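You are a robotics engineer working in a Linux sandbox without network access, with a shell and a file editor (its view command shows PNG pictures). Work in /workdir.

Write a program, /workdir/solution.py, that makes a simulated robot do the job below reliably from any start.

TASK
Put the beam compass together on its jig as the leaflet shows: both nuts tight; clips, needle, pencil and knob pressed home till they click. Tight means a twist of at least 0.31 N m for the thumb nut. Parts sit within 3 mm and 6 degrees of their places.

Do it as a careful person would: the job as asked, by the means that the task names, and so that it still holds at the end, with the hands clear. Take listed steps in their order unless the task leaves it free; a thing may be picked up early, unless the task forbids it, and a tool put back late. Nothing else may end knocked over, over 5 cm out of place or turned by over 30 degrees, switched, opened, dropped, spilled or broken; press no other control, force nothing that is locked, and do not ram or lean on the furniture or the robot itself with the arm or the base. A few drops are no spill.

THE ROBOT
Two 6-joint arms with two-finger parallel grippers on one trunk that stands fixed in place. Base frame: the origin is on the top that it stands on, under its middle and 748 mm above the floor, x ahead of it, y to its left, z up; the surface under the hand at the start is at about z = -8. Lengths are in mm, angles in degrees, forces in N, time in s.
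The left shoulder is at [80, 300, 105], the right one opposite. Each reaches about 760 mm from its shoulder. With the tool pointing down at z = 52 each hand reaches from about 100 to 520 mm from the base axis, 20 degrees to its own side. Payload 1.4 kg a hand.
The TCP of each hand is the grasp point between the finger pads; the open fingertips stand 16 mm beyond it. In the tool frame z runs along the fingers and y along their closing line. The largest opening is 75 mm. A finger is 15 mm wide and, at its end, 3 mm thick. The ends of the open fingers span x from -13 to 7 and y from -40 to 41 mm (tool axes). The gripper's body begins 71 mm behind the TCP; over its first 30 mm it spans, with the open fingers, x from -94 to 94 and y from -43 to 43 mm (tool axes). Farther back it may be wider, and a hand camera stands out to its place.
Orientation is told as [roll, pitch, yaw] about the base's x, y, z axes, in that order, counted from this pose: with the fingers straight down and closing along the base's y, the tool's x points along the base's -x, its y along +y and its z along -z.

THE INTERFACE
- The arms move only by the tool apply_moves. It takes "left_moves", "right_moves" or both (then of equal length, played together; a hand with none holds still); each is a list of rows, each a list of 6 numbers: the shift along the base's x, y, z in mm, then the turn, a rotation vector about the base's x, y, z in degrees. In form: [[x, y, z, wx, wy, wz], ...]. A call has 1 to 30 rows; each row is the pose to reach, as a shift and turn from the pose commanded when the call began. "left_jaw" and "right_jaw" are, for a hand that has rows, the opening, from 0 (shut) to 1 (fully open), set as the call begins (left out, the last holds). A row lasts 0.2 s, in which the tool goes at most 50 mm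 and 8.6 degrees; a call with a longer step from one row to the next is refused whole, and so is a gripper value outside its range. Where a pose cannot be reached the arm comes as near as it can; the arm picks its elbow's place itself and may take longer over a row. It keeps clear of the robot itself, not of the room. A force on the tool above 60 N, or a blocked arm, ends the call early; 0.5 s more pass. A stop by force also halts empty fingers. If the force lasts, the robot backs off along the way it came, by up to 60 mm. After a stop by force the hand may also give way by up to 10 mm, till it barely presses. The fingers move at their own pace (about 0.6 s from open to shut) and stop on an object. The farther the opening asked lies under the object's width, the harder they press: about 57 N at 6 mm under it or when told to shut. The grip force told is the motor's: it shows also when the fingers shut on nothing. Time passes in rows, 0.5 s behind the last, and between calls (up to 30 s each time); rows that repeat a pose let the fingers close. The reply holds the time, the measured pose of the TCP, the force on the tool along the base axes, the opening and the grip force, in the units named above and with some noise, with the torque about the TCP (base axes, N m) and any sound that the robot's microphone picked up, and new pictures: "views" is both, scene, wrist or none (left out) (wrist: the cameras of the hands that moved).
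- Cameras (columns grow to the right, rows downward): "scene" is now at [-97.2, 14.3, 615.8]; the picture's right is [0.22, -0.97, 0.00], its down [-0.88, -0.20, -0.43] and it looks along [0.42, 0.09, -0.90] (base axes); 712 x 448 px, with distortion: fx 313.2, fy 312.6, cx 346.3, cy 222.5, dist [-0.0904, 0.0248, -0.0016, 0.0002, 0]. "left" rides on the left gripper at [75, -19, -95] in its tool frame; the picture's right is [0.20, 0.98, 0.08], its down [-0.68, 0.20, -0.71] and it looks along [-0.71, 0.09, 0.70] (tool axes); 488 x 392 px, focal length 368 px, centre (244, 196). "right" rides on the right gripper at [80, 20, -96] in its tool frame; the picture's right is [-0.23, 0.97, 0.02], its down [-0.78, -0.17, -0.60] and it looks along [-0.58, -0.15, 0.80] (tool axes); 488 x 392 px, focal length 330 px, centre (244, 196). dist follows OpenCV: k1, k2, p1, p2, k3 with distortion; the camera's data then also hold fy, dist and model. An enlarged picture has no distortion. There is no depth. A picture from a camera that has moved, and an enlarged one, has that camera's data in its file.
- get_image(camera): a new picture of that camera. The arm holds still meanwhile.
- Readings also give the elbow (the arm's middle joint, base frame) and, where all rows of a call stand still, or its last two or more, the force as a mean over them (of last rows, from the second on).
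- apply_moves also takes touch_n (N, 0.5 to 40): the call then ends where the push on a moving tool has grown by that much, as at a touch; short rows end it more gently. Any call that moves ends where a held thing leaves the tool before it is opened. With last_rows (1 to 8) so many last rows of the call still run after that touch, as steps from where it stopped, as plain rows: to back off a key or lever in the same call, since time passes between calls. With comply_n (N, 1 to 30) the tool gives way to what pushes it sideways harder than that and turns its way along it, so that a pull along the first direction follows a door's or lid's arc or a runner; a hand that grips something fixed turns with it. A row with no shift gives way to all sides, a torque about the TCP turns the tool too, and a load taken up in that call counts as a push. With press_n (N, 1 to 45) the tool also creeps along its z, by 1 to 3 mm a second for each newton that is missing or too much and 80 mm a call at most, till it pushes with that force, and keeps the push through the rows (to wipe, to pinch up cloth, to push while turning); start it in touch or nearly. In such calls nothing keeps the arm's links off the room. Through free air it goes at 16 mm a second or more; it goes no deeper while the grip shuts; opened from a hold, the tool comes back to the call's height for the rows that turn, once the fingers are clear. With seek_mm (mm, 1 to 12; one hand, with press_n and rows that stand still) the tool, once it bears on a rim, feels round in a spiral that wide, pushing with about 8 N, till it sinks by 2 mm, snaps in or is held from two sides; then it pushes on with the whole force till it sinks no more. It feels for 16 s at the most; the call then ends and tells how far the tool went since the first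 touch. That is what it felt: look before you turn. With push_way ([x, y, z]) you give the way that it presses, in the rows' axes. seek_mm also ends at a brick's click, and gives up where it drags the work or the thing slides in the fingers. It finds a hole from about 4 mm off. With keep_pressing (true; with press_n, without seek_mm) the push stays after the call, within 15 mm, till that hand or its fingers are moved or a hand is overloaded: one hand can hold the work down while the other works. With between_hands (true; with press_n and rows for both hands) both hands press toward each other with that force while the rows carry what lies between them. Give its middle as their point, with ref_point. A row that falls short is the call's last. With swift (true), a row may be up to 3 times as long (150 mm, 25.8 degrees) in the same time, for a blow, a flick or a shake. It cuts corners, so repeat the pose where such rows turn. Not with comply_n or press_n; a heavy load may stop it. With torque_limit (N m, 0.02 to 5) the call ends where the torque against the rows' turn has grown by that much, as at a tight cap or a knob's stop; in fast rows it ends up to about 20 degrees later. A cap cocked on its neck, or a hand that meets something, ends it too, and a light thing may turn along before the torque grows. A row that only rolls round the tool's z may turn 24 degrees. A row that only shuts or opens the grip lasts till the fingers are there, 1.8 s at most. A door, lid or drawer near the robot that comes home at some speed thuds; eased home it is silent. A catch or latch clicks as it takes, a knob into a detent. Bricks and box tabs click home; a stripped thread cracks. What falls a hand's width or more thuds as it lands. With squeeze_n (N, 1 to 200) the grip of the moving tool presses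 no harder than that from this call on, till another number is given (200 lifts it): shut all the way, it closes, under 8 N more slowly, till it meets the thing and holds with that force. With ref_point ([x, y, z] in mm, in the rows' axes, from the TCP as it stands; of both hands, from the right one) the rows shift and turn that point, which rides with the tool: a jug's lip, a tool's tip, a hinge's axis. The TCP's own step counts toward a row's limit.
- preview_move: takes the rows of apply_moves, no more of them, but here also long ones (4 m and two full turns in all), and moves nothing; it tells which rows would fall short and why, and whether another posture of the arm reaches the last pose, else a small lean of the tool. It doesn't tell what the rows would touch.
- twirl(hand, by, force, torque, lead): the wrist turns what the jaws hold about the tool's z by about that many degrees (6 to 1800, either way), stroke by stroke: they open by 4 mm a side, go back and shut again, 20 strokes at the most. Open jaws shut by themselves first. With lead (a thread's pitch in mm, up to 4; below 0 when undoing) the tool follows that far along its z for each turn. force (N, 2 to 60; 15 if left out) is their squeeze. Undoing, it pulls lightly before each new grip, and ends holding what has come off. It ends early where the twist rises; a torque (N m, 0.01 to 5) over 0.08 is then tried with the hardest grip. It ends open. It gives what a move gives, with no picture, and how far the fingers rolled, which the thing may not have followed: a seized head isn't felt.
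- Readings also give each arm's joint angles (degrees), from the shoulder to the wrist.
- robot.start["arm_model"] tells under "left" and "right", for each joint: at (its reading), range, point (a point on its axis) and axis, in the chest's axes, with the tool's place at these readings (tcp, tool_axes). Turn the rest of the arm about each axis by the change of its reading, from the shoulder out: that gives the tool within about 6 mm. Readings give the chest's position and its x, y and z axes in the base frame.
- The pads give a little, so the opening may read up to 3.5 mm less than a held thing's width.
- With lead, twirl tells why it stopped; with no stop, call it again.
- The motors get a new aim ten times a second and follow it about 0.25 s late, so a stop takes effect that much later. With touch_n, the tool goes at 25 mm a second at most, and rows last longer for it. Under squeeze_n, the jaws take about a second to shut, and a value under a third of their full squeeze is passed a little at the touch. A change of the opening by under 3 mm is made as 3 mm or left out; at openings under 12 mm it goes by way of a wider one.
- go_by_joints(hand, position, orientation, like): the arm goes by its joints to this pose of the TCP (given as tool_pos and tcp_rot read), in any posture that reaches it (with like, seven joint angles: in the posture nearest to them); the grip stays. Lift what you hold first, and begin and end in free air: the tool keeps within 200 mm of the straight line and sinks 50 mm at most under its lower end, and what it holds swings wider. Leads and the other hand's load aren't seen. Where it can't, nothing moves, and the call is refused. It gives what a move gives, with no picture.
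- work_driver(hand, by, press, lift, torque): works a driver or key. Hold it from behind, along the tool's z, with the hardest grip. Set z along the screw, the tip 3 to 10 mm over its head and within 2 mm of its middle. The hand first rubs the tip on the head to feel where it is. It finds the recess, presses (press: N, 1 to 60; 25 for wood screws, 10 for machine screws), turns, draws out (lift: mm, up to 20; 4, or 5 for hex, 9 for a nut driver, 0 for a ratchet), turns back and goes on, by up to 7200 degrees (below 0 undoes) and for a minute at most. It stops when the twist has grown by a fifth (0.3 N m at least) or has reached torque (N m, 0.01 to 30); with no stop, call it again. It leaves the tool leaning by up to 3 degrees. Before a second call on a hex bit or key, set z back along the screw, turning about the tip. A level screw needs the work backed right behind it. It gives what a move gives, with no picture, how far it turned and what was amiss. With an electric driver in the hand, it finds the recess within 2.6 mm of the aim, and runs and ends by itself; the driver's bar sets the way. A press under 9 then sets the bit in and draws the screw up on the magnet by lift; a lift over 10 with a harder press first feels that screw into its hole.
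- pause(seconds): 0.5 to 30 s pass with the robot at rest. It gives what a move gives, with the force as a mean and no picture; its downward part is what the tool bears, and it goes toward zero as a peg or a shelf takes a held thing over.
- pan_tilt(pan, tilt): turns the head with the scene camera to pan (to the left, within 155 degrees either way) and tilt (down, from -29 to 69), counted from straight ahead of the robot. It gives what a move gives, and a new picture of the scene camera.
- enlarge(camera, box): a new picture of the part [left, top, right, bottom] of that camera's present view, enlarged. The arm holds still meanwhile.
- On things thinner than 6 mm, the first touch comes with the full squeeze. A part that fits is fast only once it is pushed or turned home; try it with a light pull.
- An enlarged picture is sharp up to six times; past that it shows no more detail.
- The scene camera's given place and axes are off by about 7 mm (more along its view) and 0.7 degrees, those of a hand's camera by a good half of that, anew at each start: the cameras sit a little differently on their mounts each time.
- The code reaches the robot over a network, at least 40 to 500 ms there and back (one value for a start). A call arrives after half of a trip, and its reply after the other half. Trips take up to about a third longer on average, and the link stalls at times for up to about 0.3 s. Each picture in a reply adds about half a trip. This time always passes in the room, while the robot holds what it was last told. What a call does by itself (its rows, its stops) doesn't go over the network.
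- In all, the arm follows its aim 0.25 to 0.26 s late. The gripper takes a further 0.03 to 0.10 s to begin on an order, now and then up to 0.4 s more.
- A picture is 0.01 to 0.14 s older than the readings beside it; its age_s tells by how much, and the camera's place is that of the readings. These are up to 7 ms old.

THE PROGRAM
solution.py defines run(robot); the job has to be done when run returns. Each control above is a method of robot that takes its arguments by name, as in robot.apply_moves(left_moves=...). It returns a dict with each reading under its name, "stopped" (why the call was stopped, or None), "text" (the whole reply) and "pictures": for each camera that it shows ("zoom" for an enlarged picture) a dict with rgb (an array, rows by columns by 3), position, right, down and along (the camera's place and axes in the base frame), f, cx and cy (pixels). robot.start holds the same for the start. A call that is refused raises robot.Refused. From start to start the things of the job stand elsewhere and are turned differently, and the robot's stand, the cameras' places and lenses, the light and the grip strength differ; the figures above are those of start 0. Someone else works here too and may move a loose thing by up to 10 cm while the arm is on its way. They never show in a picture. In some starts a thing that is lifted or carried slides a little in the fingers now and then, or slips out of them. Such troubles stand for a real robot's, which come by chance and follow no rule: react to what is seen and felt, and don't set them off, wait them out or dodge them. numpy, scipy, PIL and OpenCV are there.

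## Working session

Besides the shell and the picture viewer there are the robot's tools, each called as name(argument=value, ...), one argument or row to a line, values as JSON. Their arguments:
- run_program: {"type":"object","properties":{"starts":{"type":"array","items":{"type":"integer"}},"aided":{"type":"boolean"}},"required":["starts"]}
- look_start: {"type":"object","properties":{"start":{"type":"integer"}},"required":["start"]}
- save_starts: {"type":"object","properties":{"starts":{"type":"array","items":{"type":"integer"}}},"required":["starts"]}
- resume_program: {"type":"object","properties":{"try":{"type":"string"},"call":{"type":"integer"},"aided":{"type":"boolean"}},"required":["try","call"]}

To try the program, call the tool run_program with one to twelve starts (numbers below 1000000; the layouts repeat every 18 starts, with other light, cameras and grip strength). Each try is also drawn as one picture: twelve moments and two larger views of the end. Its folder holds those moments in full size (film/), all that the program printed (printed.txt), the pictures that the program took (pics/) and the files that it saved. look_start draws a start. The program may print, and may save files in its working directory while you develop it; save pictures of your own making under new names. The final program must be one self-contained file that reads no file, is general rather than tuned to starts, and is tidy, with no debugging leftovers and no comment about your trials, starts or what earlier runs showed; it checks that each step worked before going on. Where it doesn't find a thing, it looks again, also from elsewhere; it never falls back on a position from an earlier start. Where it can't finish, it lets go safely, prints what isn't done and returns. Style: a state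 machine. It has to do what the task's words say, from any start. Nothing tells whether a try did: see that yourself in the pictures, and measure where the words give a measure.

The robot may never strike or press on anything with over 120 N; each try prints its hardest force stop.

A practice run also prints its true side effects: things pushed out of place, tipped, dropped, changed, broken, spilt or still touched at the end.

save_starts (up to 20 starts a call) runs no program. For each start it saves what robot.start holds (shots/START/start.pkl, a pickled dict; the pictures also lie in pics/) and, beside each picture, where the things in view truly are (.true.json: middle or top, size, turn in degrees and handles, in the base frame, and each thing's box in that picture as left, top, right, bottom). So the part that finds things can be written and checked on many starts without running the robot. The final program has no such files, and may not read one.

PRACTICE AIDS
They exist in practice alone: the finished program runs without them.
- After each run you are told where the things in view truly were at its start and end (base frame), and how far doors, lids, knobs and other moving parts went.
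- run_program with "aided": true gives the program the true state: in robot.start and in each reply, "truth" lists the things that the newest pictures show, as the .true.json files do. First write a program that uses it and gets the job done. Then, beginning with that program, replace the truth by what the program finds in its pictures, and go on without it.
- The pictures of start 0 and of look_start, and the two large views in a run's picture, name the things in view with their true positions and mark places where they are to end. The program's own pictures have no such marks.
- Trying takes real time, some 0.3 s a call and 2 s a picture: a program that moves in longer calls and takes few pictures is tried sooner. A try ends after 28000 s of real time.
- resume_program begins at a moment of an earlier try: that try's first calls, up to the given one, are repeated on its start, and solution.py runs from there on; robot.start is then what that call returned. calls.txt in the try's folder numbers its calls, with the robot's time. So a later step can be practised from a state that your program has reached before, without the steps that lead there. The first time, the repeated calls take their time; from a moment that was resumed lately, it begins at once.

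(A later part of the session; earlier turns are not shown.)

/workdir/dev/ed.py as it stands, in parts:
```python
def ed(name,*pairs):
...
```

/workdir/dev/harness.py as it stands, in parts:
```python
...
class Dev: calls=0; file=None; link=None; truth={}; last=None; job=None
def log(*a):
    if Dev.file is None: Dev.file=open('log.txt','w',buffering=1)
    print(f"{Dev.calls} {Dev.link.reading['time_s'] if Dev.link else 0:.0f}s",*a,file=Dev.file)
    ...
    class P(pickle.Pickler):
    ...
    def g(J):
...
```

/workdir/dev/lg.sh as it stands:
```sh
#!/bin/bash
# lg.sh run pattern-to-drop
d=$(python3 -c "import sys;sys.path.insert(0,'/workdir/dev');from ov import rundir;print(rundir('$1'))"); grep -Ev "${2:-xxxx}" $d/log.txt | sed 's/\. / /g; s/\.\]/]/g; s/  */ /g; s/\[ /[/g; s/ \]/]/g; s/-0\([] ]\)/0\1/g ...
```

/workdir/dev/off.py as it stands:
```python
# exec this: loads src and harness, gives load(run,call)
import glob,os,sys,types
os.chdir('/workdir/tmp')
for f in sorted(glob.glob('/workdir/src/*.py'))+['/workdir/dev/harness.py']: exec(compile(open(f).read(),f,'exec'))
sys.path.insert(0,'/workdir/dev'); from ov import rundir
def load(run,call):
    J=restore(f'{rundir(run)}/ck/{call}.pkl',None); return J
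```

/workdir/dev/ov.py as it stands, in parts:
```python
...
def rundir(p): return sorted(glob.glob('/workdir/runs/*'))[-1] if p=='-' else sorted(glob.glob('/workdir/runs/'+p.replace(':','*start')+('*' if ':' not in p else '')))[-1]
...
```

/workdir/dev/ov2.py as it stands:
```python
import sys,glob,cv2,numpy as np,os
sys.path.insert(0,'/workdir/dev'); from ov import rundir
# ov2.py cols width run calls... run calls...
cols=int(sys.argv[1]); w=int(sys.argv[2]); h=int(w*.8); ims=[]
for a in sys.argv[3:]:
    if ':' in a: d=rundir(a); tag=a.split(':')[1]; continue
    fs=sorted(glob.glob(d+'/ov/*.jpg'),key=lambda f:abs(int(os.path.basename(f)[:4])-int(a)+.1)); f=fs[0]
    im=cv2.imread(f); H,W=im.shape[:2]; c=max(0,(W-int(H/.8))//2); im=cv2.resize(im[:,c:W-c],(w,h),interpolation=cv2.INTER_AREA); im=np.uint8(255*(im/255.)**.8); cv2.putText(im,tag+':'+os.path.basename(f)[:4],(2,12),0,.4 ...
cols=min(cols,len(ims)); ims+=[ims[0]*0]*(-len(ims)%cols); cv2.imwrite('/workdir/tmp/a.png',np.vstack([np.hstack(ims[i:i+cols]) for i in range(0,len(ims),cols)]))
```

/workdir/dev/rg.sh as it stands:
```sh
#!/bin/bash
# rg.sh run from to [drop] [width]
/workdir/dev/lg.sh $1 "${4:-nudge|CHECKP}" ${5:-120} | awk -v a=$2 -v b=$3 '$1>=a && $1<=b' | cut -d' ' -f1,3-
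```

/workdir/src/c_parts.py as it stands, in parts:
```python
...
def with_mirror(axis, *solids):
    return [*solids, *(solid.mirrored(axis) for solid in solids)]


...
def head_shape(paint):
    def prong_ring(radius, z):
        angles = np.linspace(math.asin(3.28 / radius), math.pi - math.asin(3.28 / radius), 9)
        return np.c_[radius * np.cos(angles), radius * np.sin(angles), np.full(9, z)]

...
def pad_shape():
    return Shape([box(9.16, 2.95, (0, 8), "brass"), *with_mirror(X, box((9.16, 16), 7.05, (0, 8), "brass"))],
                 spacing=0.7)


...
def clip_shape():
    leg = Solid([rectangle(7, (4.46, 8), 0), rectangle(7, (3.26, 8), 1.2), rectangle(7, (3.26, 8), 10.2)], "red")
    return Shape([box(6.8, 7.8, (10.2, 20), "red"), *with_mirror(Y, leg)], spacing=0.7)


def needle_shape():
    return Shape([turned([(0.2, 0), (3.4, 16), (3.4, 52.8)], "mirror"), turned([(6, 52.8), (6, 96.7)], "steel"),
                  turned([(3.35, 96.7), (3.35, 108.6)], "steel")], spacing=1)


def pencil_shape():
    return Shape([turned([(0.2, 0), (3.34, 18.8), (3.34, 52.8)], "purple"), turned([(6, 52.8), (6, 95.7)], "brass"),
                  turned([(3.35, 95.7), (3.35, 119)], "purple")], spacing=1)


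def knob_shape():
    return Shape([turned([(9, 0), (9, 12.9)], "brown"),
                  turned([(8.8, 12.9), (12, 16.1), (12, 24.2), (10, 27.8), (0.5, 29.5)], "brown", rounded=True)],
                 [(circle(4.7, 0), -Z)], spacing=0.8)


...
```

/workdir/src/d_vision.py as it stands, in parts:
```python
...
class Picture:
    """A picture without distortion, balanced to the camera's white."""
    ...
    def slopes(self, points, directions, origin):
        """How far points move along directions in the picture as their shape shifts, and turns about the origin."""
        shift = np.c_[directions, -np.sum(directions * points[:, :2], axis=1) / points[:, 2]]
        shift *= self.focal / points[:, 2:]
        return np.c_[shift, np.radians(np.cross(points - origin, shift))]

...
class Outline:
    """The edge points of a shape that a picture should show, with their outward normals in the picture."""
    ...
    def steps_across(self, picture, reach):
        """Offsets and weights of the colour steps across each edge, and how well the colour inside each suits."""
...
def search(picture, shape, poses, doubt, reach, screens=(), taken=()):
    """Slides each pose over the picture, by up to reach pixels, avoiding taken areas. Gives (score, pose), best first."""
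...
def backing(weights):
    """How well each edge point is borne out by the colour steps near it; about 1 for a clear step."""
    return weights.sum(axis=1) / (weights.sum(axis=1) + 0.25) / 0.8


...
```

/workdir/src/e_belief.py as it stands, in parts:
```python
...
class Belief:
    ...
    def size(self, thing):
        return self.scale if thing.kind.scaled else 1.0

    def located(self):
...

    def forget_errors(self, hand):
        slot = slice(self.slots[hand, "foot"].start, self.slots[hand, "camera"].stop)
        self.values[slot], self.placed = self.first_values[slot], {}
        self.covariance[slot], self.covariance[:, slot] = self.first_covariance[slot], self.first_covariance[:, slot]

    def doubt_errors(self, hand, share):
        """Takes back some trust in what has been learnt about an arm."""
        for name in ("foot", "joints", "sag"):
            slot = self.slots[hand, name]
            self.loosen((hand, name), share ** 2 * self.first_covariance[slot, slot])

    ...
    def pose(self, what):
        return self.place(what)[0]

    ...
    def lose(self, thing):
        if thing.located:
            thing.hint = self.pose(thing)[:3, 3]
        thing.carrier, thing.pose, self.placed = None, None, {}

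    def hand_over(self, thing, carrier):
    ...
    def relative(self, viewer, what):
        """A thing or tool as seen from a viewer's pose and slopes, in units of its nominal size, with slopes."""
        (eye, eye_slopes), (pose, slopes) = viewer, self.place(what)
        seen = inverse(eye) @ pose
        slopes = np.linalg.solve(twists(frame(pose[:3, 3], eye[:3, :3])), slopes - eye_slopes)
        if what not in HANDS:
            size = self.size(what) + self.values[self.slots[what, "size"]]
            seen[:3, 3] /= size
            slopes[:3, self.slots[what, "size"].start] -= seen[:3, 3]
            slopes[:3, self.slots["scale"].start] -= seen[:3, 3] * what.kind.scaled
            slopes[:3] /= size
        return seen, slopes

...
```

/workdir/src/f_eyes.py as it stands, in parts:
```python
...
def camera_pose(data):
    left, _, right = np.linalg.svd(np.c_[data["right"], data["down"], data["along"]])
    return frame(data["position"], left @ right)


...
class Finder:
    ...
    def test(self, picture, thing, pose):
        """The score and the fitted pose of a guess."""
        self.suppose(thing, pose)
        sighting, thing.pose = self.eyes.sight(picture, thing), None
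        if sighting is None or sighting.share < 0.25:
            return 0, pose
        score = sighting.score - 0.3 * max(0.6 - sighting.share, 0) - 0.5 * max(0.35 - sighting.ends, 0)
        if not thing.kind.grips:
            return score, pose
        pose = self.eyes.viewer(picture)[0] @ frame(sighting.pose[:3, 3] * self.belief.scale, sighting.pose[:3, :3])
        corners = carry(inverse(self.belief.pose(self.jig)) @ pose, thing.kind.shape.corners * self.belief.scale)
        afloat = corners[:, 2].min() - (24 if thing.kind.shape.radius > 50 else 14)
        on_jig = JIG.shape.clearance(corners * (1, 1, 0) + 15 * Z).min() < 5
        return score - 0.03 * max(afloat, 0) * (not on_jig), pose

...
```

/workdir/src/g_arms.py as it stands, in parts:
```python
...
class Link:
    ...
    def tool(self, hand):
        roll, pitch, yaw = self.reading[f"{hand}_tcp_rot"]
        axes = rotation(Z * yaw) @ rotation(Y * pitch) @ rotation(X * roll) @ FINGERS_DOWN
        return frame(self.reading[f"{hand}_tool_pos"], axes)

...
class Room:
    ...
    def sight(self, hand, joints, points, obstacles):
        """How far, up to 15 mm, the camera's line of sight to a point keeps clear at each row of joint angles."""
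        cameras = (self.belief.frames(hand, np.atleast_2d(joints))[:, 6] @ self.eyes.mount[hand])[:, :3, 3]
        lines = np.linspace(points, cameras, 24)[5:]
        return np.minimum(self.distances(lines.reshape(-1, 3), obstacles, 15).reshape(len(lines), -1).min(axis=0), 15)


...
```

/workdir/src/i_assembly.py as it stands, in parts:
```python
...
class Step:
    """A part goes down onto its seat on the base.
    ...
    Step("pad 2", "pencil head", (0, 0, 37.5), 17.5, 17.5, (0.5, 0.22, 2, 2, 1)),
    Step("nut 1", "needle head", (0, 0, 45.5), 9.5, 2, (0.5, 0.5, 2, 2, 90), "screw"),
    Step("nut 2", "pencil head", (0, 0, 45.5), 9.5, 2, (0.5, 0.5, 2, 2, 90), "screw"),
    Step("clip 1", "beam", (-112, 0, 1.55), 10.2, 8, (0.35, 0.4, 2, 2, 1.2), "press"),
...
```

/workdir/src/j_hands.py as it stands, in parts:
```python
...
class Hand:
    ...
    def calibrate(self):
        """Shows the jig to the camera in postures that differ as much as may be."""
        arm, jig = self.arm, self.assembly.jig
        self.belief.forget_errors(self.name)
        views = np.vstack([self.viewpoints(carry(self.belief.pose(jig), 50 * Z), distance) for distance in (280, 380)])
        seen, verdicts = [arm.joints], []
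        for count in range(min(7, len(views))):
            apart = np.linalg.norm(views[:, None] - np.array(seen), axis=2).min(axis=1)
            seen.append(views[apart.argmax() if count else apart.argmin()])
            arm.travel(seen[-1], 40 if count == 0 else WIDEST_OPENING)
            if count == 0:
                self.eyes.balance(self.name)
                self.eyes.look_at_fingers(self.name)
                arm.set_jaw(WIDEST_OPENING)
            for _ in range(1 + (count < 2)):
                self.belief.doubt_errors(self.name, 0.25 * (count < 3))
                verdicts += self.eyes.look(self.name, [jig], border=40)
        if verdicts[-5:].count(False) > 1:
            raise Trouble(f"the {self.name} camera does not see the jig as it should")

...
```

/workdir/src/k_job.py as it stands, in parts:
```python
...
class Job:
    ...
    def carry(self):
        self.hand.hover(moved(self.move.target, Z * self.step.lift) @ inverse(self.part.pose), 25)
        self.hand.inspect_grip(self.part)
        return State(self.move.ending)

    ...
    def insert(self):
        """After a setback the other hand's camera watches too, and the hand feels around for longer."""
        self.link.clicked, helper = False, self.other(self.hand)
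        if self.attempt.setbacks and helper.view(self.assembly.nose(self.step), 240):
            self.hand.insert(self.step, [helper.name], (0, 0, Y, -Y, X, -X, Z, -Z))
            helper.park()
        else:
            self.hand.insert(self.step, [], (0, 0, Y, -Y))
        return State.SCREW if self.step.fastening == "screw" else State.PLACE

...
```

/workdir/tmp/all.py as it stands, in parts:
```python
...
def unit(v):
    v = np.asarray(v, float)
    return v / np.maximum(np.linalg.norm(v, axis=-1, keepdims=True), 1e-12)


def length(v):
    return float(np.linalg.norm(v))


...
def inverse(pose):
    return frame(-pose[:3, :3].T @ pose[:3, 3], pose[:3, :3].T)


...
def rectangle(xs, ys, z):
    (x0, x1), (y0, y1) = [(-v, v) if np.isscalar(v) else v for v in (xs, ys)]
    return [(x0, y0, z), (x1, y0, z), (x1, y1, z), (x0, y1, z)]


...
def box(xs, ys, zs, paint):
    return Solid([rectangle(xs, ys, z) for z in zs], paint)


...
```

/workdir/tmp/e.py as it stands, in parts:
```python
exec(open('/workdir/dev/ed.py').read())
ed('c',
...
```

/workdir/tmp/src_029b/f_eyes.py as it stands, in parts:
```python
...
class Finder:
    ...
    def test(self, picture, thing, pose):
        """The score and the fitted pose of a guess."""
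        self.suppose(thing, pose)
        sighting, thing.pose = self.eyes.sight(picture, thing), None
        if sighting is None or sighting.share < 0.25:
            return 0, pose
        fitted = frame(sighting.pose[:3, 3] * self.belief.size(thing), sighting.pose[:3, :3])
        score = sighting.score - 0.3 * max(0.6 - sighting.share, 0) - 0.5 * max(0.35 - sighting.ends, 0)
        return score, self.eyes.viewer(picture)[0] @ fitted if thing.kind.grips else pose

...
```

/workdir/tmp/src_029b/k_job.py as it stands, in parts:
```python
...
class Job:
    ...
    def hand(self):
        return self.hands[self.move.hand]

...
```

View /workdir/tmp/a.png

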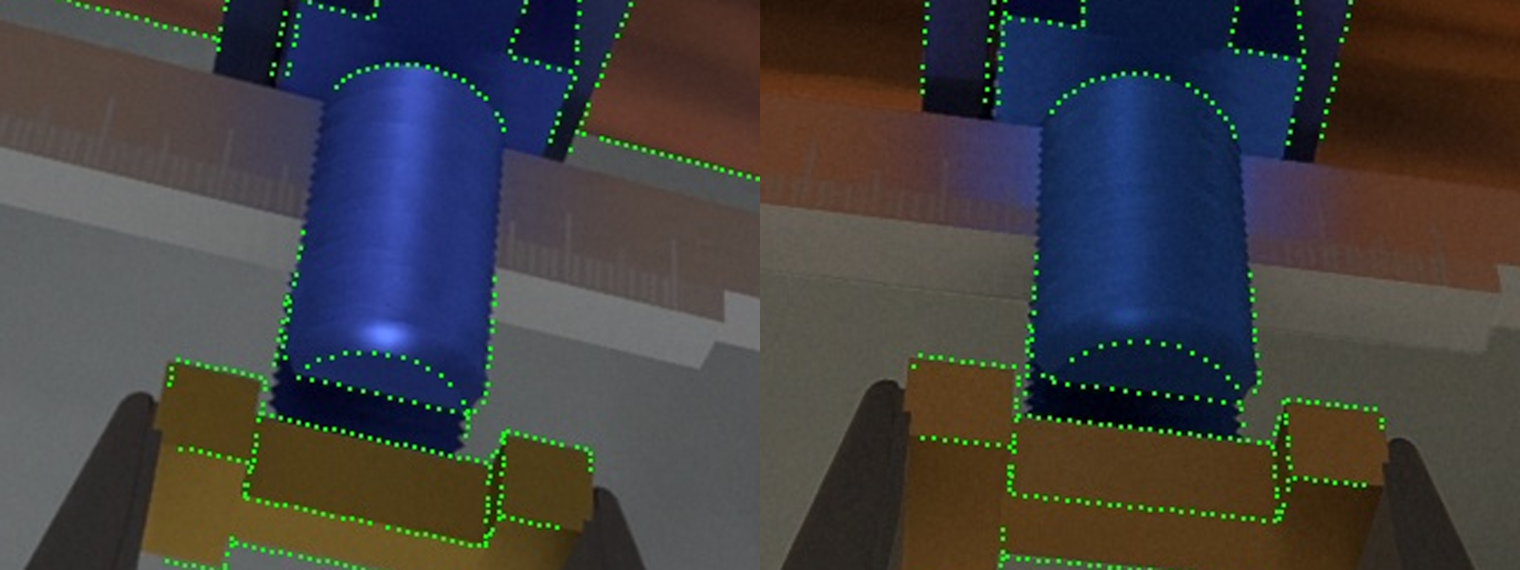

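```bash
cd /workdir && cat > exp/dims.py <<'E'
exec(open('/workdir/dev/off.py').read())
import json
def picture(J,r,n,cam):
    f=f'{rundir(r)}/pics/{n:03d}_zoom'
    if not os.path.exists(f+'.png'): return None
    d=json.load(open(f+'.json')); d['rgb']=cv2.imread(f+'.png')[...,::-1].copy()
    if length(np.array(d['position'])-(J.eyes.mount['scene'] if cam=='scene' else J.link.tool(cam)@J.eyes.mount[cam])[:3,3])>3: return None
    return Picture(cam,d,J.eyes.white[cam],J.eyes.mount[cam])
def dims(J,pic,t,groups,scr=True):
    s=J.eyes.sight(pic,t,(2,2)); M=s.pose
    screens=[(a,b,0.1) for a,b,c in J.eyes.screens(pic,t,M)]
    o=Outline(pic,t.kind.shape,M,screens,900); off,w,su=o.steps_across(pic,5); loc=carry(inverse(M),o.points)
    S=pic.slopes(o.points,o.normals,M[:3,3]); cols=[np.sum(S[:,:3]*(g(loc)@M[:3,:3].T),1) for g in groups.values()]
    A=np.c_[S,o.contour,np.array(cols).T]; x=np.zeros(A.shape[1]); pr=np.diag([1e-3]*3+[0.1]*3+[3]+[1]*len(cols))
    for wd in(2,1.5,1.2,1,.8,.8):
        near=w*np.exp(-.5*((off-(A@x)[:,None])/wd)**2); aim=np.average(off,axis=1,weights=near+1e-12); W=A.T*backing(near); H=W@A+pr; x=np.linalg.solve(H,W@aim)
    return x,np.sqrt(np.diag(np.linalg.inv(H))),M,s
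def plane(ax,v): return lambda p:np.eye(3)[ax]*((np.abs(np.abs(p[:,ax])-v)<.02)*np.where(p[:,ax]<0,-1,1))[:,None]
if __name__=='__main__':
  G={'a':plane(0,9.16),'w':plane(1,2.95),'W':plane(1,7.05),'H':plane(2,8)}
  for tag in('take pad','insert pad'):
    out=[]
    for d in sorted(glob.glob('/workdir/runs/041*')):
        r='041:'+d[-3:]; cs=[int(l.split()[0]) for l in open(d+'/log.txt') if 'CHECKPOINT '+tag in l][:2]
        for c in cs:
            J=load(r,c); pic=picture(J,r,c,J.hand.name) or next(filter(None,(picture(J,r,c-k,J.hand.name) for k in range(1,8))),None)
            if pic is None: continue
            x,sd,M,s=dims(J,pic,J.part,G); out.append(np.r_[x[:3]@unit(M[:3,3])/length(M[:3,3])*100,x[6:]]); print(r,c,round(J.belief.scale,2),out[-1],sd[7:])
    print(tag,'median',np.median(out,0))
E
python3 exp/dims.py
```

```text
take pad median nan
insert pad median nan
numpy/_core/fromnumeric.py:3860: RuntimeWarning: Mean of empty slice.
  return _methods._mean(a, axis=axis, dtype=dtype,
numpy/_core/_methods.py:144: RuntimeWarning: invalid value encountered in scalar divide
  ret = ret.dtype.type(ret / rcount)
```

```bash
cd /workdir && grep 'CHECKPOINT \(insert\|take\) pad' runs/041_start147/log.txt | head -2; cat runs/041_start147/pics/295_zoom.json | head -c 600; echo; ls runs/041_start147/pics | grep '^27' | tr '\n' ' '; sed -n 275,281p runs/041_start147/calls.txt | cut -c1-100
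```

```text
262 366s CHECKPOINT take pad 1 cpu 32
278 386s CHECKPOINT insert pad 1 cpu 33
{"position": [261.1, 222.5, 157.8], "right": [-0.1467, 0.989, -0.0172], "down": [0.5898, 0.1014, 0.8012], "along": [0.7941, 0.1074, -0.5982], "f": 362.6, "cx": 254.7, "cy": 208.8, "age_s": 0.04}
270_zoom.json 270_zoom.png 272_zoom.json 272_zoom.png 273_zoom.json 273_zoom.png 275_zoom.json 275_zoom.png 277_zoom.json 277_zoom.png 279_zoom.json 279_zoom.png 275 382.0 s enlarge
276 382.3 s preview_move
277 386.2 s apply_moves
278 386.3 s enlarge
279 386.5 s enlarge
280 386.8 s enlarge
281 390.0 s apply_moves
```

```bash
cd /workdir && python3 - <<'E'
s=open('exp/dims.py').read()
s=s.replace("""    f=f'{rundir(r)}/pics/{n:03d}_zoom'
""","""    n-=sum('preview' in l for l in open(rundir(r)+'/calls.txt').readlines()[:n]); f=f'{rundir(r)}/pics/{n:03d}_zoom'
""")
open('exp/dims.py','w').write(s)
E
python3 exp/dims.py | sed 's/  */ /g'
```

```text
take pad median nan
insert pad median nan
numpy/_core/fromnumeric.py:3860: RuntimeWarning: Mean of empty slice.
  return _methods._mean(a, axis=axis, dtype=dtype,
numpy/_core/_methods.py:144: RuntimeWarning: invalid value encountered in scalar divide
  ret = ret.dtype.type(ret / rcount)
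```

```bash
cd /workdir && head -3 runs/041_start147/calls.txt; python3 - <<'E'
import os
d='/workdir/runs/041_start147'
C=[int(l.split()[0]) for l in open(d+'/calls.txt') if 'enlarge' in l]; P=sorted(int(f.split('_')[0]) for f in os.listdir(d+'/pics') if f.endswith('zoom.png'))
print(len(C),len(P)); print([(c,p) for c,p in zip(C,P)][::40])
E
```

```text
1 0.8 s go_by_joints
2 5.6 s apply_moves
3 6.5 s go_by_joints
880 880
[(7, 9), (50, 58), (139, 166), (235, 270), (313, 352), (395, 437), (449, 493), (497, 541), (547, 592), (617, 664), (706, 756), (792, 844), (912, 968), (1029, 1088), (1113, 1173), (1222, 1284), (1294, 1357), (1387, 1452), (1498, 1564), (1599, 1667), (1694, 1763), (1779, 1849)]
```

```bash
cd /workdir && python3 - <<'E'
s=open('exp/dims.py').read()
a=s.index("def picture"); b=s.index("def dims")
new='''def picfile(r,n):
    d=rundir(r); C=[int(l.split()[0]) for l in open(d+'/calls.txt') if 'enlarge' in l]; P=sorted(int(f.split('_')[0]) for f in os.listdir(d+'/pics') if f.endswith('zoom.png'))
    return f'{d}/pics/{P[C.index(n)-len(C)]:03d}_zoom' if n in C else None
def picture(J,r,n,cam):
    import json
    f=picfile(r,n)
    if not f: return None
    d=json.load(open(f+'.json')); d['rgb']=cv2.imread(f+'.png')[...,::-1].copy()
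    if cam!='scene' and length(np.array(d['position'])-(J.link.tool(cam)@J.eyes.mount[cam])[:3,3])>3: return None
    return Picture(cam,d,J.eyes.white[cam],camera_pose(d) if cam=='scene' else J.eyes.mount[cam])
'''
open('dev/off.py','a').write(new)
open('exp/dims.py','w').write(s[:a]+s[b:])
E
python3 exp/dims.py | sed 's/  */ /g'
```

```text
041:147 262 0.97 [ 0.02 0.07 0.03 -0.08 -0.13 -0.65] [0.06 0.06 0.1 0.25]
041:147 585 0.96 [-0.75 -0.08 -0.02 -0. -0.06 -0.81] [0.07 0.04 0.06 0.39]
041:148 236 0.96 [-0.09 -0.07 0.01 -0.04 -0.11 -0.46] [0.06 0.05 0.08 0.31]
041:148 281 0.96 [-0.37 -0.16 -0.03 -0.01 0.01 -0.79] [0.05 0.05 0.1 0.24]
041:149 293 0.96 [-0.23 -0.18 -0.03 -0.04 -0.06 -0.61] [0.06 0.05 0.08 0.32]
041:149 336 0.96 [-0.4 -0.28 -0.04 0.02 0.08 -0.88] [0.06 0.07 0.12 0.27]
041:150 248 1.05 [-0.4 -0.25 -0.04 -0.01 -0.02 -0.62] [0.05 0.04 0.06 0.25]
041:150 299 1.05 [-0.43 -0.22 -0.06 0.02 0.04 -0.8 ] [0.05 0.05 0.08 0.21]
041:151 289 0.94 [-0.19 -0.22 -0.03 0.01 -0.03 -0.77] [0.05 0.07 0.13 0.18]
041:151 336 0.94 [-0.39 -0.4 -0.07 0.01 0. -0.65] [0.06 0.06 0.11 0.23]
041:152 273 1.05 [-0.37 -0.05 0. -0.05 -0.06 -0.75] [0.06 0.05 0.09 0.31]
041:153 324 0.94 [-0.61 -0.32 -0.1 0.04 -0.01 -0.64] [0.06 0.06 0.11 0.22]
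041:153 371 0.94 [-0.69 -0.38 -0.1 0.03 0.01 -0.66] [0.06 0.05 0.09 0.26]
041:154 324 0.93 [-0.2 -0.1 -0.03 -0.04 -0.09 -0.56] [0.06 0.06 0.09 0.34]
041:154 370 0.93 [-0.29 0.01 -0. -0.06 -0.1 -0.61] [0.07 0.06 0.1 0.38]
041:156 255 0.93 [-0.35 -0.07 0. -0.06 -0.07 -0.57] [0.08 0.04 0.05 0.49]
041:156 294 0.93 [-0.38 -0.11 -0.01 -0.04 -0.06 -0.74] [0.07 0.06 0.1 0.34]
041:158 265 0.93 [-0.31 -0.2 -0.04 -0.02 -0.06 -0.63] [0.06 0.06 0.1 0.28]
041:158 304 0.93 [-0.19 -0.09 -0.03 -0.04 -0.07 -0.66] [0.06 0.06 0.1 0.28]
take pad median [-0.37 -0.16 -0.03 -0.02 -0.06 -0.65]
041:147 278 0.97 [-2.07 -0.2 -0.03 -0.03 -0.09 -0.65] [0.05 0.08 0.17 0.11]
041:147 335 0.97 [-2.26 -0.14 -0.02 0.03 -0.02 -0.72] [0.05 0.08 0.17 0.11]
041:148 250 0.96 [-1.96 -0.11 0. -0.03 -0.06 -0.8 ] [0.05 0.05 0.09 0.14]
041:148 297 0.96 [-2.33 -0.09 -0.01 -0.04 -0.08 -0.75] [0.05 0.06 0.12 0.12]
041:149 309 0.96 [-2.2 -0.24 -0.02 -0.02 -0.05 -0.79] [0.07 0.06 0.11 0.14]
041:149 352 0.96 [-2.31 -0.21 0. -0.02 -0.03 -0.74] [0.05 0.07 0.13 0.11]
041:150 268 1.05 [-1.83 -0.24 -0.03 0. -0.01 -0.8 ] [0.04 0.05 0.08 0.11]
041:150 315 1.05 [-2.51 -0.21 -0.04 0. -0.04 -0.75] [0.05 0.06 0.12 0.1 ]
041:151 303 0.94 [-1.18 -0.11 0.03 0.08 0.18 -0.56] [0.06 0.11 0.23 0.09]
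041:151 358 0.94 [-2.08 -0.21 -0.01 -0.02 -0.04 -0.71] [0.05 0.08 0.15 0.11]
041:152 287 1.05 [-2.17 -0.1 -0. -0.04 -0.09 -0.77] [0.06 0.06 0.13 0.16]
041:152 372 1.05 [-2.12 -0.03 0.02 -0.05 -0.09 -0.78] [0.06 0.06 0.13 0.15]
041:153 344 0.94 [-1.85 -0.29 -0.03 0.03 0.01 -0.68] [0.05 0.07 0.14 0.11]
041:153 389 0.94 [-2.02 -0.16 -0.01 -0.02 -0.06 -0.76] [0.05 0.06 0.1 0.12]
041:154 342 0.93 [-1.91 -0.17 -0.02 -0.02 -0.07 -0.73] [0.08 0.07 0.13 0.18]
041:154 386 0.93 [-1.99 -0.13 -0.03 -0.04 -0.1 -0.72] [0.06 0.06 0.13 0.15]
041:156 269 0.93 [-1.31 -0.22 0. -0.04 -0.06 -0.69] [0.06 0.04 0.07 0.22]
041:156 308 0.93 [-2.15 -0.12 0.01 -0.04 -0.06 -0.81] [0.05 0.06 0.12 0.15]
041:158 279 0.93 [-2.17 -0.11 -0.03 -0.04 -0.1 -0.75] [0.07 0.07 0.15 0.16]
041:158 319 0.93 [-1.03 -0.03 -0. -0.05 -0.07 -0.72] [0.05 0.04 0.06 0.26]
insert pad median [-2.07 -0.15 -0.01 -0.03 -0.06 -0.74]
```

```bash
cd /workdir && grep -h 'FINAL' runs/04[01]*/log.txt | sed 's/[][]//g' | awk '{n=$4; k=5; if($5!~/\./){n=n $5;k=6}; c[n]++; for(i=0;i<3;i++)s[n,i]+=$(k+i)} END{for(n in c) printf "%s %.1f %.1f %.1f; ",n,s[n,0]/c[n],s[n,1]/c[n],s[n,2]/c[n]}'; echo; cat > exp/dims2.py <<'E'
__name__='x'; exec(open('/workdir/exp/dims.py').read().replace("exec(open('/workdir/dev/off.py').read())","__name__='__main__'; exec(open('/workdir/dev/off.py').read())").replace("if __name__=='__main__':","if 0:"))
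def rad(v,z0=-9,z1=999,at=(0,0)):
    def g(p):
        q=(p-(*at,0))*(1,1,0); return unit(q)*((np.abs(np.linalg.norm(q,axis=1)-v)<.02*v+.02)&(p[:,2]>=z0-.01)&(p[:,2]<=z1+.01))[:,None]
    return g
zz=lambda *v:{f'z{a}':plane(2,a) for a in v}
K={'clip':{'x7':plane(0,7),'x6.8':plane(0,6.8),'y7.8':plane(1,7.8),'y3.26':plane(1,3.26),**zz(10.2,20)},
 'nut':{'r9.33':rad(9.33),**zz(14)},
 'knob':{'r9':rad(9,0,12.9),'r4.7':rad(4.7),**zz(16.1,24.2,27.8)},
 'needle cpu':{'r3.4':rad(3.4,16,53),'r3.35':rad(3.35,96),**zz(52.8,108.6)},
 'pencil cpu':{'r3.34':rad(3.34,18,53),'r3.35':rad(3.35,95),**zz(52.8,119)},
 '(needle|pencil) head':{'r8.9':rad(8.9,21.5),'r7.85':rad(7.85,54),'y3.28':plane(1,3.28),'y12':plane(1,12),'r8.92':rad(8.92,at=(0,-30.1)),'r4.7':rad(4.7,at=(0,-30.1)),'sock':lambda p:-Y*(np.hypot(p[:,0],p[:,1]+30.1)<9.2)[:,None],**zz(0,55)},
 'beam':{'y3':plane(1,3),'x104.5':plane(0,104.5),**zz(11.75,16)}}
for name,G in K.items():
  if sys.argv[1:] and name[:4] not in sys.argv[1:]: continue
  print(name,'depth% fat',*G)
  for tag in('take','insert'):
    out=[];sds=[]
    for d in sorted(glob.glob('/workdir/runs/041*')):
        r='041:'+d[-3:]; cs=[int(l.split()[0]) for l in open(d+'/log.txt') if re.search(f'CHECKPOINT {tag} {name}',l)][:2]
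        for c in cs:
          try:
            J=load(r,c); pic=next(filter(None,(picture(J,r,c-k,J.hand.name) for k in range(8))),None)
            x,sd,M,s=dims(J,pic,J.part,G); out.append(np.r_[x[:3]@unit(M[:3,3])/length(M[:3,3])*100,x[6:]]); sds.append(sd[7:])
          except Exception as e: pass
    print(' ',tag,len(out),np.median(out,0),'iqr',np.subtract(*np.percentile(out,(75,25),axis=0)),'sd',np.median(sds,0))
E
python3 exp/dims2.py | sed 's/  */ /g'
```

```text
pencil 0.0 -0.2 0.1; pad1 -0.1 0.5 0.1; clip1 -0.4 -0.0 0.1; pad2 -0.2 0.6 0.1; clip2 0.5 0.3 -0.1; beam -0.5 0.9 0.2; needle 0.1 0.1 0.1; pencilhead -0.0 0.5 0.5; knob 0.0 0.2 0.5; nut1 0.3 0.3 -0.2; needlehead -0.5 0.6 0.5; nut2 -0.0 0.2 -0.2; 
clip depth% fat x7 x6.8 y7.8 y3.26 z10.2 z20
 take 16 [-1.24 -0.38 -0.04 -0.13 0.06 -0.05 -0.1 -0.2 ] iqr [1.21 0.32 0.38 0.33 0.1 0.11 0.63 0.44] sd [0.2 0.18 0.05 0.06 0.27 0.5 ]
 insert 13 [-1.13 0.02 -0.02 -0.48 0. -0.02 -0.16 -0.2 ] iqr [0.87 0.17 0.25 0.24 0.13 0.03 0.2 0.24] sd [0.3 0.29 1. 0.06 0.2 0.33]
nut depth% fat r9.33 z14
 take 17 [-1.92 -0.44 -0.11 -1.05] iqr [0.43 0.32 0.07 0.24] sd [0.04 0.19]
 insert 18 [0.77 0.29 0.15 0.17] iqr [0.27 0.11 0.03 0.09] sd [0.04 0.1 ]
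knob depth% fat r9 r4.7 z16.1 z24.2 z27.8
 take 4 [-0.2 0.08 0.08 0. -0.09 -0.27 0.03] iqr [0.12 0.13 0.12 0. 0.19 0.19 0.2 ] sd [0.09 1. 0.31 0.22 0.18]
 insert 3 [ 0.17 -0.03 0.12 0. 0.17 0.14 0. ] iqr [0.66 0.02 0.11 0. 0.2 0.43 0.22] sd [0.27 1. 0.71 0.62 1. ]
needle cpu depth% fat r3.4 r3.35 z52.8 z108.6
 take 3 [-0.45 -0.33 0. 0.16 0. 0.11] iqr [0.46 0.34 0. 0.02 0.04 0.21] sd [1. 0.06 1. 0.38]
 insert 3 [-0.61 -0.49 0.09 0.12 0.18 -0.09] iqr [0.34 0.14 0.08 0.01 0.72 0.09] sd [0.09 0.05 0.39 0.2 ]
pencil cpu depth% fat r3.34 r3.35 z52.8 z119
 take 3 [0.23 0.14 0. 0.16 0. 0.23] iqr [0.82 0.22 0. 0.14 0.05 0.46] sd [1. 0.05 1. 0.45]
 insert 3 [-0.14 -0.05 0.17 0.23 -0.27 -0.23] iqr [0.19 0.26 0.05 0.13 0.94 0.25] sd [0.09 0.07 0.38 0.39]
(needle|pencil) head depth% fat r8.9 r7.85 y3.28 y12 r8.92 r4.7 sock z0 z55
 take 20 [-0.38 -0.45 0.03 -0.06 -0.12 0.03 0.06 0.03 -0.19 -0.03 -0.01] iqr [0.49 0.17 0.14 0.07 0.05 0.12 0.06 0.05 0.25 0.15 0.25] sd [0.05 0.06 0.05 0.06 0.05 0.06 0.13 0.24 0.21]
 insert 20 [-0.08 -0.44 0.02 -0.03 -0.08 0.13 0.08 0.04 0.01 -0. -0.11] iqr [0.53 0.24 0.17 0.11 0.07 0.1 0.1 0.03 0.32 0.11 0.22] sd [0.06 0.07 0.05 0.06 0.05 0.07 0.14 0.17 0.16]
beam depth% fat y3 x104.5 z11.75 z16
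 take 10 [ 5.28 -0.02 0.19 0.37 -0.03 -0.1 ] iqr [7.7 0.1 0.28 0.18 0.19 0.23] sd [0.19 0.78 0.74 0.75]
 insert 10 [ 0.12 -0. 0.02 0. 0. -0. ] iqr [0.44 0.08 0.01 0. 0. 0.01] sd [0.62 1. 1. 0.99]
```

```bash
cd /workdir && python3 - <<'E'
exec(open('/workdir/dev/ed.py').read())
ed('c','''box(9.16, 2.95, (0, 8), "brass"), *with_mirror(X, box((9.16, 16), 7.05, (0, 8), "brass"))''','''box(9.15, 2.93, (0, 7.26), "brass"), *with_mirror(X, box((9.15, 16), 7, (0, 7.26), "brass"))''',
 'rectangle(7, (3.26, 8), 10.2)]','rectangle(7, (3.26, 8), 10.1)]','box(6.8, 7.8, (10.2, 20), "red")','box(6.6, 7.8, (10.1, 19.8), "red")',
 '(3.4, 16), (3.4, 52.8)','(3.5, 16), (3.5, 52.8)','(3.35, 96.7), (3.35, 108.6)','(3.5, 96.7), (3.5, 108.6)','(3.34, 18.8), (3.34, 52.8)','(3.5, 18.8), (3.5, 52.8)','(3.35, 95.7), (3.35, 119)','(3.5, 95.7), (3.5, 119)',
 'math.asin(3.28 / radius), math.pi - math.asin(3.28 / radius)','math.asin(3.2 / radius), math.pi - math.asin(3.2 / radius)','[(9, 0), (9, 12.9)]','[(9.1, 0), (9.1, 12.9)]')
ed('i','Step("nut 1", "needle head", (0, 0, 45.5), 9.5','Step("nut 1", "needle head", (0, 0, 45.2), 9.8','Step("nut 2", "pencil head", (0, 0, 45.5), 9.5','Step("nut 2", "pencil head", (0, 0, 45.2), 9.8')
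ed('k','(0, 0, Y, -Y, X, -X, Z, -Z)','(0, 2 * Y, -2 * Y, X, -X, 3 * Y, -3 * Y, Z, -Z)')
ed('e','''        return self.scale if thing.kind.scaled else 1.0
''','''        return (self.scale if thing.kind.scaled else 1) + self.values[self.slots[thing, "size"].start]
''','''            size = self.size(what) + self.values[self.slots[what, "size"]]
''','''            size = self.size(what)
''',('    def forget_errors(self, hand):','    def doubt_errors'),'''    def forget(self, owner, *names):
        for slot in (self.slots[owner, name] for name in names):
            self.values[slot], self.placed = self.first_values[slot], {}
            self.covariance[slot], self.covariance[:, slot] = self.first_covariance[slot], self.first_covariance[:, slot]

''','''        thing.carrier, thing.pose, self.placed = None, None, {}
''','''        thing.carrier = thing.pose = None
        self.forget(thing, "size")
''')
ed('j','self.belief.forget_errors(self.name)','self.belief.forget(self.name, "foot", "joints", "sag", "play", "camera")')
ed('f','sighting.pose[:3, 3] * self.belief.scale,','sighting.pose[:3, 3] * self.belief.size(thing),')
E
cat dev/ed.py; grep -n -A8 'def forget' src/e_belief.py | head -14; sed -i 's/plane(0,6.8)/plane(0,6.6)/; s/zz(10.2,20)/zz(10.1,19.8)/' exp/dims2.py; python3 exp/dims2.py clip | sed 's/  */ /g'; for r in 151 154; do grep -E 'exam .*clip|TROUBLE|PLAN clip' runs/041_start$r/log.txt | sed 's/  */ /g' | awk '$1>100' | cut -c1-90 | head -24; done
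```

```text
def ed(name,*pairs):
    import glob
    p=glob.glob(f'/workdir/src/{name}_*.py')[0] if len(name)==1 else '/workdir/'+name; s=open(p).read()
    for a,b in zip(pairs[::2],pairs[1::2]):
        if isinstance(a,tuple):
            i=s.index(a[0]); j=s.index(a[1],i) if a[1] else len(s); s=s[:i]+b+s[j:]
        else:
            assert a in s,(name,a); s=s.replace(a,b)
    open(p,'w').write(s)
100:    def forget(self, owner, *names):
101-        for slot in (self.slots[owner, name] for name in names):
102-            self.values[slot], self.placed = self.first_values[slot], {}
103-            self.covariance[slot], self.covariance[:, slot] = self.first_covariance[slot], self.first_covariance[:, slot]
104-
105-    def doubt_errors(self, hand, share):
106-        """Takes back some trust in what has been learnt about an arm."""
107-        for name in ("foot", "joints", "sag"):
108-            slot = self.slots[hand, name]
clip depth% fat x7 x6.8 y7.8 y3.26 z10.1 z19.8
 take 16 [-0.71 -0.34 -0.27 0.05 0.07 -0.03 -0.17 -0.02] iqr [1.51 0.27 0.42 0.22 0.09 0.12 0.66 0.4 ] sd [0.2 0.17 0.05 0.06 0.27 0.5 ]
 insert 13 [-0.73 -0.03 -0.09 -0.32 0.08 -0.01 -0.04 0.02] iqr [0.89 0.13 0.3 0.35 0.12 0.04 0.14 0.18] sd [0.28 0.28 0.11 0.06 0.2 0.33]
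664 1068s exam scene clip 1 0.78 [ 371. -339. -2.] up [-1. 0. -0.]
670 1080s exam right clip 1 0.73 [ 365. -337. 7.] up [-1. 0.1 -0. ]
670 1080s exam settle clip 1 [ 0.2 0.6 -0.4]
670 1080s PLAN clip 1 right set_down cost 29.0 open 35 lean 3/0 cpu 4.9
672 1080s PLAN clip 1 right set_down cost 23.6 open 35 lean 3/0 cpu 3.2
691 1106s PLAN clip 1 right set_down cost 23.0 open 0 lean 3/3 cpu 2.4
709 1136s exam right clip 1 0.73 [ 221. -150. -2.] up [-1. -0. -0.]
709 1136s exam settle clip 1 [ 0.3 0.5 -0.5]
709 1136s PLAN clip 1 right set_down cost 22.6 open 35 lean 30/45 cpu 3.5
711 1136s PLAN clip 1 right set_down cost 21.9 open 35 lean 30/45 cpu 2.2
723 1154s PLAN clip 1 right set_down cost 18.2 open 0 lean 30/43 cpu 1.0
743 1192s exam left clip 1 0.84 [ 220. -151. 1.] up [0. 0. 1.]
743 1192s exam settle clip 1 [ 0.1 -0.1 -0.2]
743 1192s PLAN clip 1 left insert cost 1.0 open 35 lean 15/15 cpu 1.1
745 1192s PLAN clip 1 left insert cost 0.9 open 35 lean 15/15 cpu 0.1
765 1215s PLAN clip 1 left insert cost 0.6 open 0 lean 15/17 cpu 0.0
794 1260s PLAN clip 1 right insert cost 6.5 open 26 lean 16/0 cpu 0.6
828 1309s PLAN clip 1 left insert cost 3.4 open 35 lean 29/0 cpu 0.7
843 1335s exam right clip 2 0.8 [ 459. -250. -2.] up [-1. -0. -0.]
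843 1335s exam settle clip 2 [-1. -0.4 0.9]
843 1335s PLAN clip 2 right set_down cost 30.1 open 35 lean 30/45 cpu 6.1
845 1335s PLAN clip 2 right set_down cost 24.1 open 35 lean 7/7 cpu 4.6
859 1359s PLAN clip 2 right set_down cost 23.0 open 0 lean 7/9 cpu 2.9
878 1388s exam right clip 2 0.74 [ 219. -147. -2.] up [-1. -0. 0.]
660 1107s exam right clip 1 0.78 [ 280. -243. 2.] up [-1. -0. -0.]
660 1107s exam settle clip 1 [-0. -0.2 0.1]
660 1107s PLAN clip 1 right set_down cost 35.0 open 35 lean 22/23 cpu 6.9
662 1107s PLAN clip 1 right set_down cost 45.4 open 39 lean 18/0 cpu 3.7
688 1145s PLAN clip 1 right set_down cost 25.8 open 0 lean 18/18 cpu 1.3
710 1183s exam left clip 1 0.89 [390. 90. -2.] up [-1. 0.1 -0.1]
710 1183s exam settle clip 1 [ 0. -0. -2.3]
710 1183s PLAN clip 1 left insert cost 15.5 open 35 lean 40/52 cpu 2.4
712 1183s PLAN clip 1 left insert cost 14.2 open 35 lean 40/52 cpu 0.1
726 1203s TROUBLE take the left hand does not get into place
738 1215s exam scene clip 1 0.14 [262. 192. 71.] up [0. 0.3 0.9]
743 1215s exam scene clip 1 0.77 [396. 92. -13.] up [-1. -0. 0.]
751 1232s exam left clip 1 0.88 [389. 90. -2.] up [-1. 0.1 -0.1]
751 1232s exam settle clip 1 [ 0.2 -0.1 -1.8]
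751 1232s PLAN clip 1 left insert cost 23.6 open 35 lean 40/52 cpu 3.1
755 1232s PLAN clip 1 left insert cost 19.2 open 35 lean 42/52 cpu 1.3
769 1253s TROUBLE take the left hand does not get into place
788 1277s exam left clip 1 0.87 [390. 91. -1.] up [-1. 0.1 -0. ]
788 1277s exam settle clip 1 [-0.1 -0. -0.9]
788 1277s PLAN clip 1 left insert cost 19.7 open 35 lean 38/52 cpu 2.7
792 1277s PLAN clip 1 left insert cost 18.3 open 35 lean 38/52 cpu 1.6
814 1306s PLAN clip 1 left insert cost 10.2 open 0 lean 38/52 cpu 0.0
847 1370s PLAN clip 1 right insert cost 7.3 open 26 lean 23/0 cpu 0.6
873 1410s PLAN clip 1 left insert cost 2.1 open 35 lean 30/0 cpu 0.6
```

```bash
cd /workdir; for r in 151 154; do grep -E 'exam .*clip 2|TROUBLE|PLAN clip 2' runs/041_start$r/log.txt | grep -v settle | sed 's/  */ /g' | awk '$1>875' | cut -c1-80 | head -26; echo; done
```

```text
878 1388s exam right clip 2 0.74 [ 219. -147. -2.] up [-1. -0. 0.]
878 1388s PLAN clip 2 right insert cost 20.0 open 35 lean 45/45 cpu 3.7
882 1388s PLAN clip 2 right insert cost 17.4 open 35 lean 45/45 cpu 2.1
905 1426s TROUBLE take the clip 2 is not where it should be
917 1442s exam scene clip 2 0.25 [ 331. -255. 52.] up [-0.5 0. 0.8]
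923 1446s exam scene clip 2 0.79 [ 219. -147. -0.] up [-1. -0. -0.]
931 1459s exam right clip 2 0.81 [ 219. -148. -2.] up [-1. 0. 0.]
931 1459s PLAN clip 2 right insert cost 19.4 open 35 lean 45/45 cpu 4.6
935 1459s PLAN clip 2 right insert cost 17.6 open 35 lean 45/45 cpu 2.7
955 1496s TROUBLE take the clip 2 is not where it should be
967 1512s exam scene clip 2 0.24 [ 332. -256. 52.] up [-0.5 0. 0.8]
973 1516s exam scene clip 2 0.78 [ 219. -147. 1.] up [-1. -0. -0.]
981 1529s exam right clip 2 0.81 [ 219. -148. -2.] up [-1. -0. 0.]
981 1529s PLAN clip 2 right insert cost 19.7 open 28 lean 45/45 cpu 4.4
985 1529s PLAN clip 2 right insert cost 18.1 open 35 lean 45/45 cpu 2.8
1003 1560s TROUBLE take the clip 2 is not where it should be
1015 1576s exam scene clip 2 0.14 [ 366. -247. 68.] up [ 0.1 1. -0. ]
1021 1581s exam scene clip 2 0.79 [ 219. -147. -0.] up [-1. -0. -0.]
1029 1593s exam right clip 2 0.79 [ 219. -147. -2.] up [-1. 0. 0.]
1029 1593s PLAN clip 2 right insert cost 22.0 open 35 lean 45/45 cpu 4.2
1033 1593s PLAN clip 2 right insert cost 20.3 open 35 lean 45/45 cpu 2.9
1049 1622s TROUBLE take the clip 2 is not where it should be
1061 1638s exam scene clip 2 0.25 [ 332. -256. 53.] up [-0.6 0. 0.8]
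1067 1642s exam scene clip 2 0.79 [ 218. -147. 1.] up [-1. -0. -0.]
1075 1655s exam right clip 2 0.81 [ 220. -147. -2.] up [-1. 0. 0.]
1075 1655s PLAN clip 2 right insert cost 23.0 open 23 lean 52/37 cpu 4.9

887 1424s exam scene clip 2 0.8 [ 167. -140. -31.] up [-0.9 -0.3 -0.2]
889 1438s exam right clip 2 0.64 [ 160. -129. -41.] up [-0.2 0.2 1. ]
889 1438s PLAN clip 2 left insert cost 2.1 open 35 lean 20/0 cpu 2.6
889 1438s TROUBLE plan no hand can bring the clip 2 to its place
904 1453s exam scene clip 2 0.02 [ 72. -299. 1.] up [-0.4 -0.2 0.9]
905 1453s exam scene clip 2 0.23 [277. -64. 9.] up [-0.2 -0.1 -1. ]
906 1453s exam scene clip 2 0.16 [242. 198. 8.] up [ 0. 1. -0.1]
907 1453s exam scene clip 2 0 [237. 199. 4.] up [-0. 0.2 1. ]
916 1471s exam scene clip 2 -0.0 [ 316. -235. -0.] up [-0. 0.3 1. ]
917 1471s exam scene clip 2 0.1 [ 423. -583. -7.] up [-0.1 1. -0.2]
918 1471s exam scene clip 2 0.18 [ 334. -503. 3.] up [-0.1 -0.7 -0.7]
919 1471s exam scene clip 2 0.21 [240. 196. 12.] up [ 0.1 1. -0.1]
920 1471s exam scene clip 2 0.08 [ 339. -508. -1.] up [0.1 1. 0.1]
923 1483s exam left clip 2 0.39 [287. -51. 13.] up [-0.2 0.1 1. ]
924 1483s exam left clip 2 0 [263. -65. 0.] up [-0.2 0. 1. ]
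928 1496s exam right clip 2 0.67 [285. -64. 8.] up [-0.1 1. -0.2]
929 1496s exam right clip 2 0.44 [300. -24. 23.] up [-0.2 0.1 1. ]
937 1529s exam left clip 2 0.6 [265. -66. 2.] up [-0. -0.1 1. ]
937 1529s PLAN clip 2 left set_down cost 33.3 open 33 lean 58/53 cpu 14.0
941 1545s PLAN clip 2 right insert cost 16.0 open 35 lean 26/15 cpu 2.0
948 1556s TROUBLE take the clip 2 is not where it should be
964 1571s exam scene clip 2 0 [221. 196. 1.] up [ 0. -0. 1.]
965 1571s exam scene clip 2 0.21 [275. -63. 7.] up [-0. 1. 0.1]
966 1571s exam scene clip 2 0 [264. -24. 3.] up [-0. 0.3 1. ]
967 1571s exam scene clip 2 0 [324. -15. 16.] up [-0. 1. 0.]
973 1571s exam scene clip 2 0.24 [ 332. -247. -5.] up [-0. 1. -0.]
```

```bash
cd /workdir && dev/rg.sh 041:151 877 905 'nudge|jig|board|head|exam' 130 | head -40; python3 dev/ov2.py 4 330 041:151 878 886 894 903 >/dev/null
```

```text
878 see right clip 2 True [0.74 e0.74 b0.74 c1.00 sh1.00 su0] d 0.7mm 0.0deg
878 PLAN clip 2 right insert cost 20.0 open 35 lean 45/45 cpu 3.7
882 PLAN clip 2 right insert cost 17.4 open 35 lean 45/45 cpu 2.1
882 CHECKPOINT take clip 2 cpu 101
886 see right clip 2 True [0.70 e0.70 b0.70 c0.98 sh1.00 su1] d 0.3mm 0.1deg
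888 see right clip 2 True [0.75 e0.77 b0.78 c0.94 sh1.00 su1] d 0.5mm 0.1deg
888 miss [-0.2 -0.24 -0.37 0.08 0.01 0.02] F [0.1 -0.8 0.1]
888 aim 1 0.2
890 see right clip 2 True [0.61 e0.69 b0.77 c0.74 sh1.00 su1] [0.73 e0.77 b0.78 c0.97 sh1.00 su10] d 8.4mm 6.1deg
890 miss [-4.99 -1.63 5.98 4.32 1.56 4.01] F [0.2 0.4 -0.5]
892 see right clip 2 True [0.53 e0.58 b0.58 c0.87 sh1.00 su7] [0.69 e0.70 b0.70 c0.99 sh1.00 su2] d 3.3mm 5.3deg
892 miss [-2.21 -2.09 0.51 5.25 0.36 3.22] F [-0.6 -2.6 -2]
894 see right clip 2 True [0.43 e0.46 b0.46 c0.96 sh1.00 su5] [0.59 e0.61 b0.62 c0.96 sh1.00 su3] d 3.0mm 5.5deg
894 miss [2.04 -0.67 -1.58 3.82 0.61 4.93] F [-1.1 -1 -0.9]
896 see right clip 2 True [0.37 e0.38 b0.38 c0.97 sh1.00 su3] [0.59 e0.60 b0.60 c0.98 sh1.00 su4] d 4.9mm 5.4deg
896 miss [-1.71 -2.5 2.75 4.32 0.91 4.4] F [0.7 -4 -2.1]
898 see right clip 2 False [0.29 e0.30 b0.30 c0.98 sh1.00 su1] [0.56 e0.58 b0.59 c0.98 sh1.00 su7] d 0.0mm 0.0deg
899 see right clip 2 True [0.54 e0.57 b0.57 c0.97 sh1.00 su7] [0.63 e0.65 b0.65 c0.97 sh1.00 su3] d 7.9mm 5.8deg
899 miss [-3.06 -4.12 5.09 5 -1.03 3.73] F [-0.6 -3.5 -0.3]
901 see right clip 2 False [0.41 e0.46 b0.46 c0.99 sh1.00 su17] [0.53 e0.57 b0.57 c0.99 sh1.00 su11] d 0.0mm 0.0deg
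902 see right clip 2 True [0.56 e0.58 b0.58 c1.00 sh1.00 su9] [0.57 e0.59 b0.59 c1.00 sh1.00 su5] d 9.1mm 10.2deg
902 miss [-1.59 -6.18 4.02 6.4 3.09 8.36] F [1.3 -4.1 0.1]
904 see right clip 2 False [0.27 e0.27 b0.27 c0.98 sh1.00 su2] [0.44 e0.47 b0.47 c0.99 sh1.00 su8] d 0.0mm 0.0deg
905 see right clip 2 False [0.32 e0.35 b0.35 c0.96 sh1.00 su8] [0.29 e0.29 b0.30 c0.98 sh1.00 su1] d 0.0mm 0.0deg
905 TROUBLE take the clip 2 is not where it should be
905 CHECKPOINT recover clip 2 cpu 102
```

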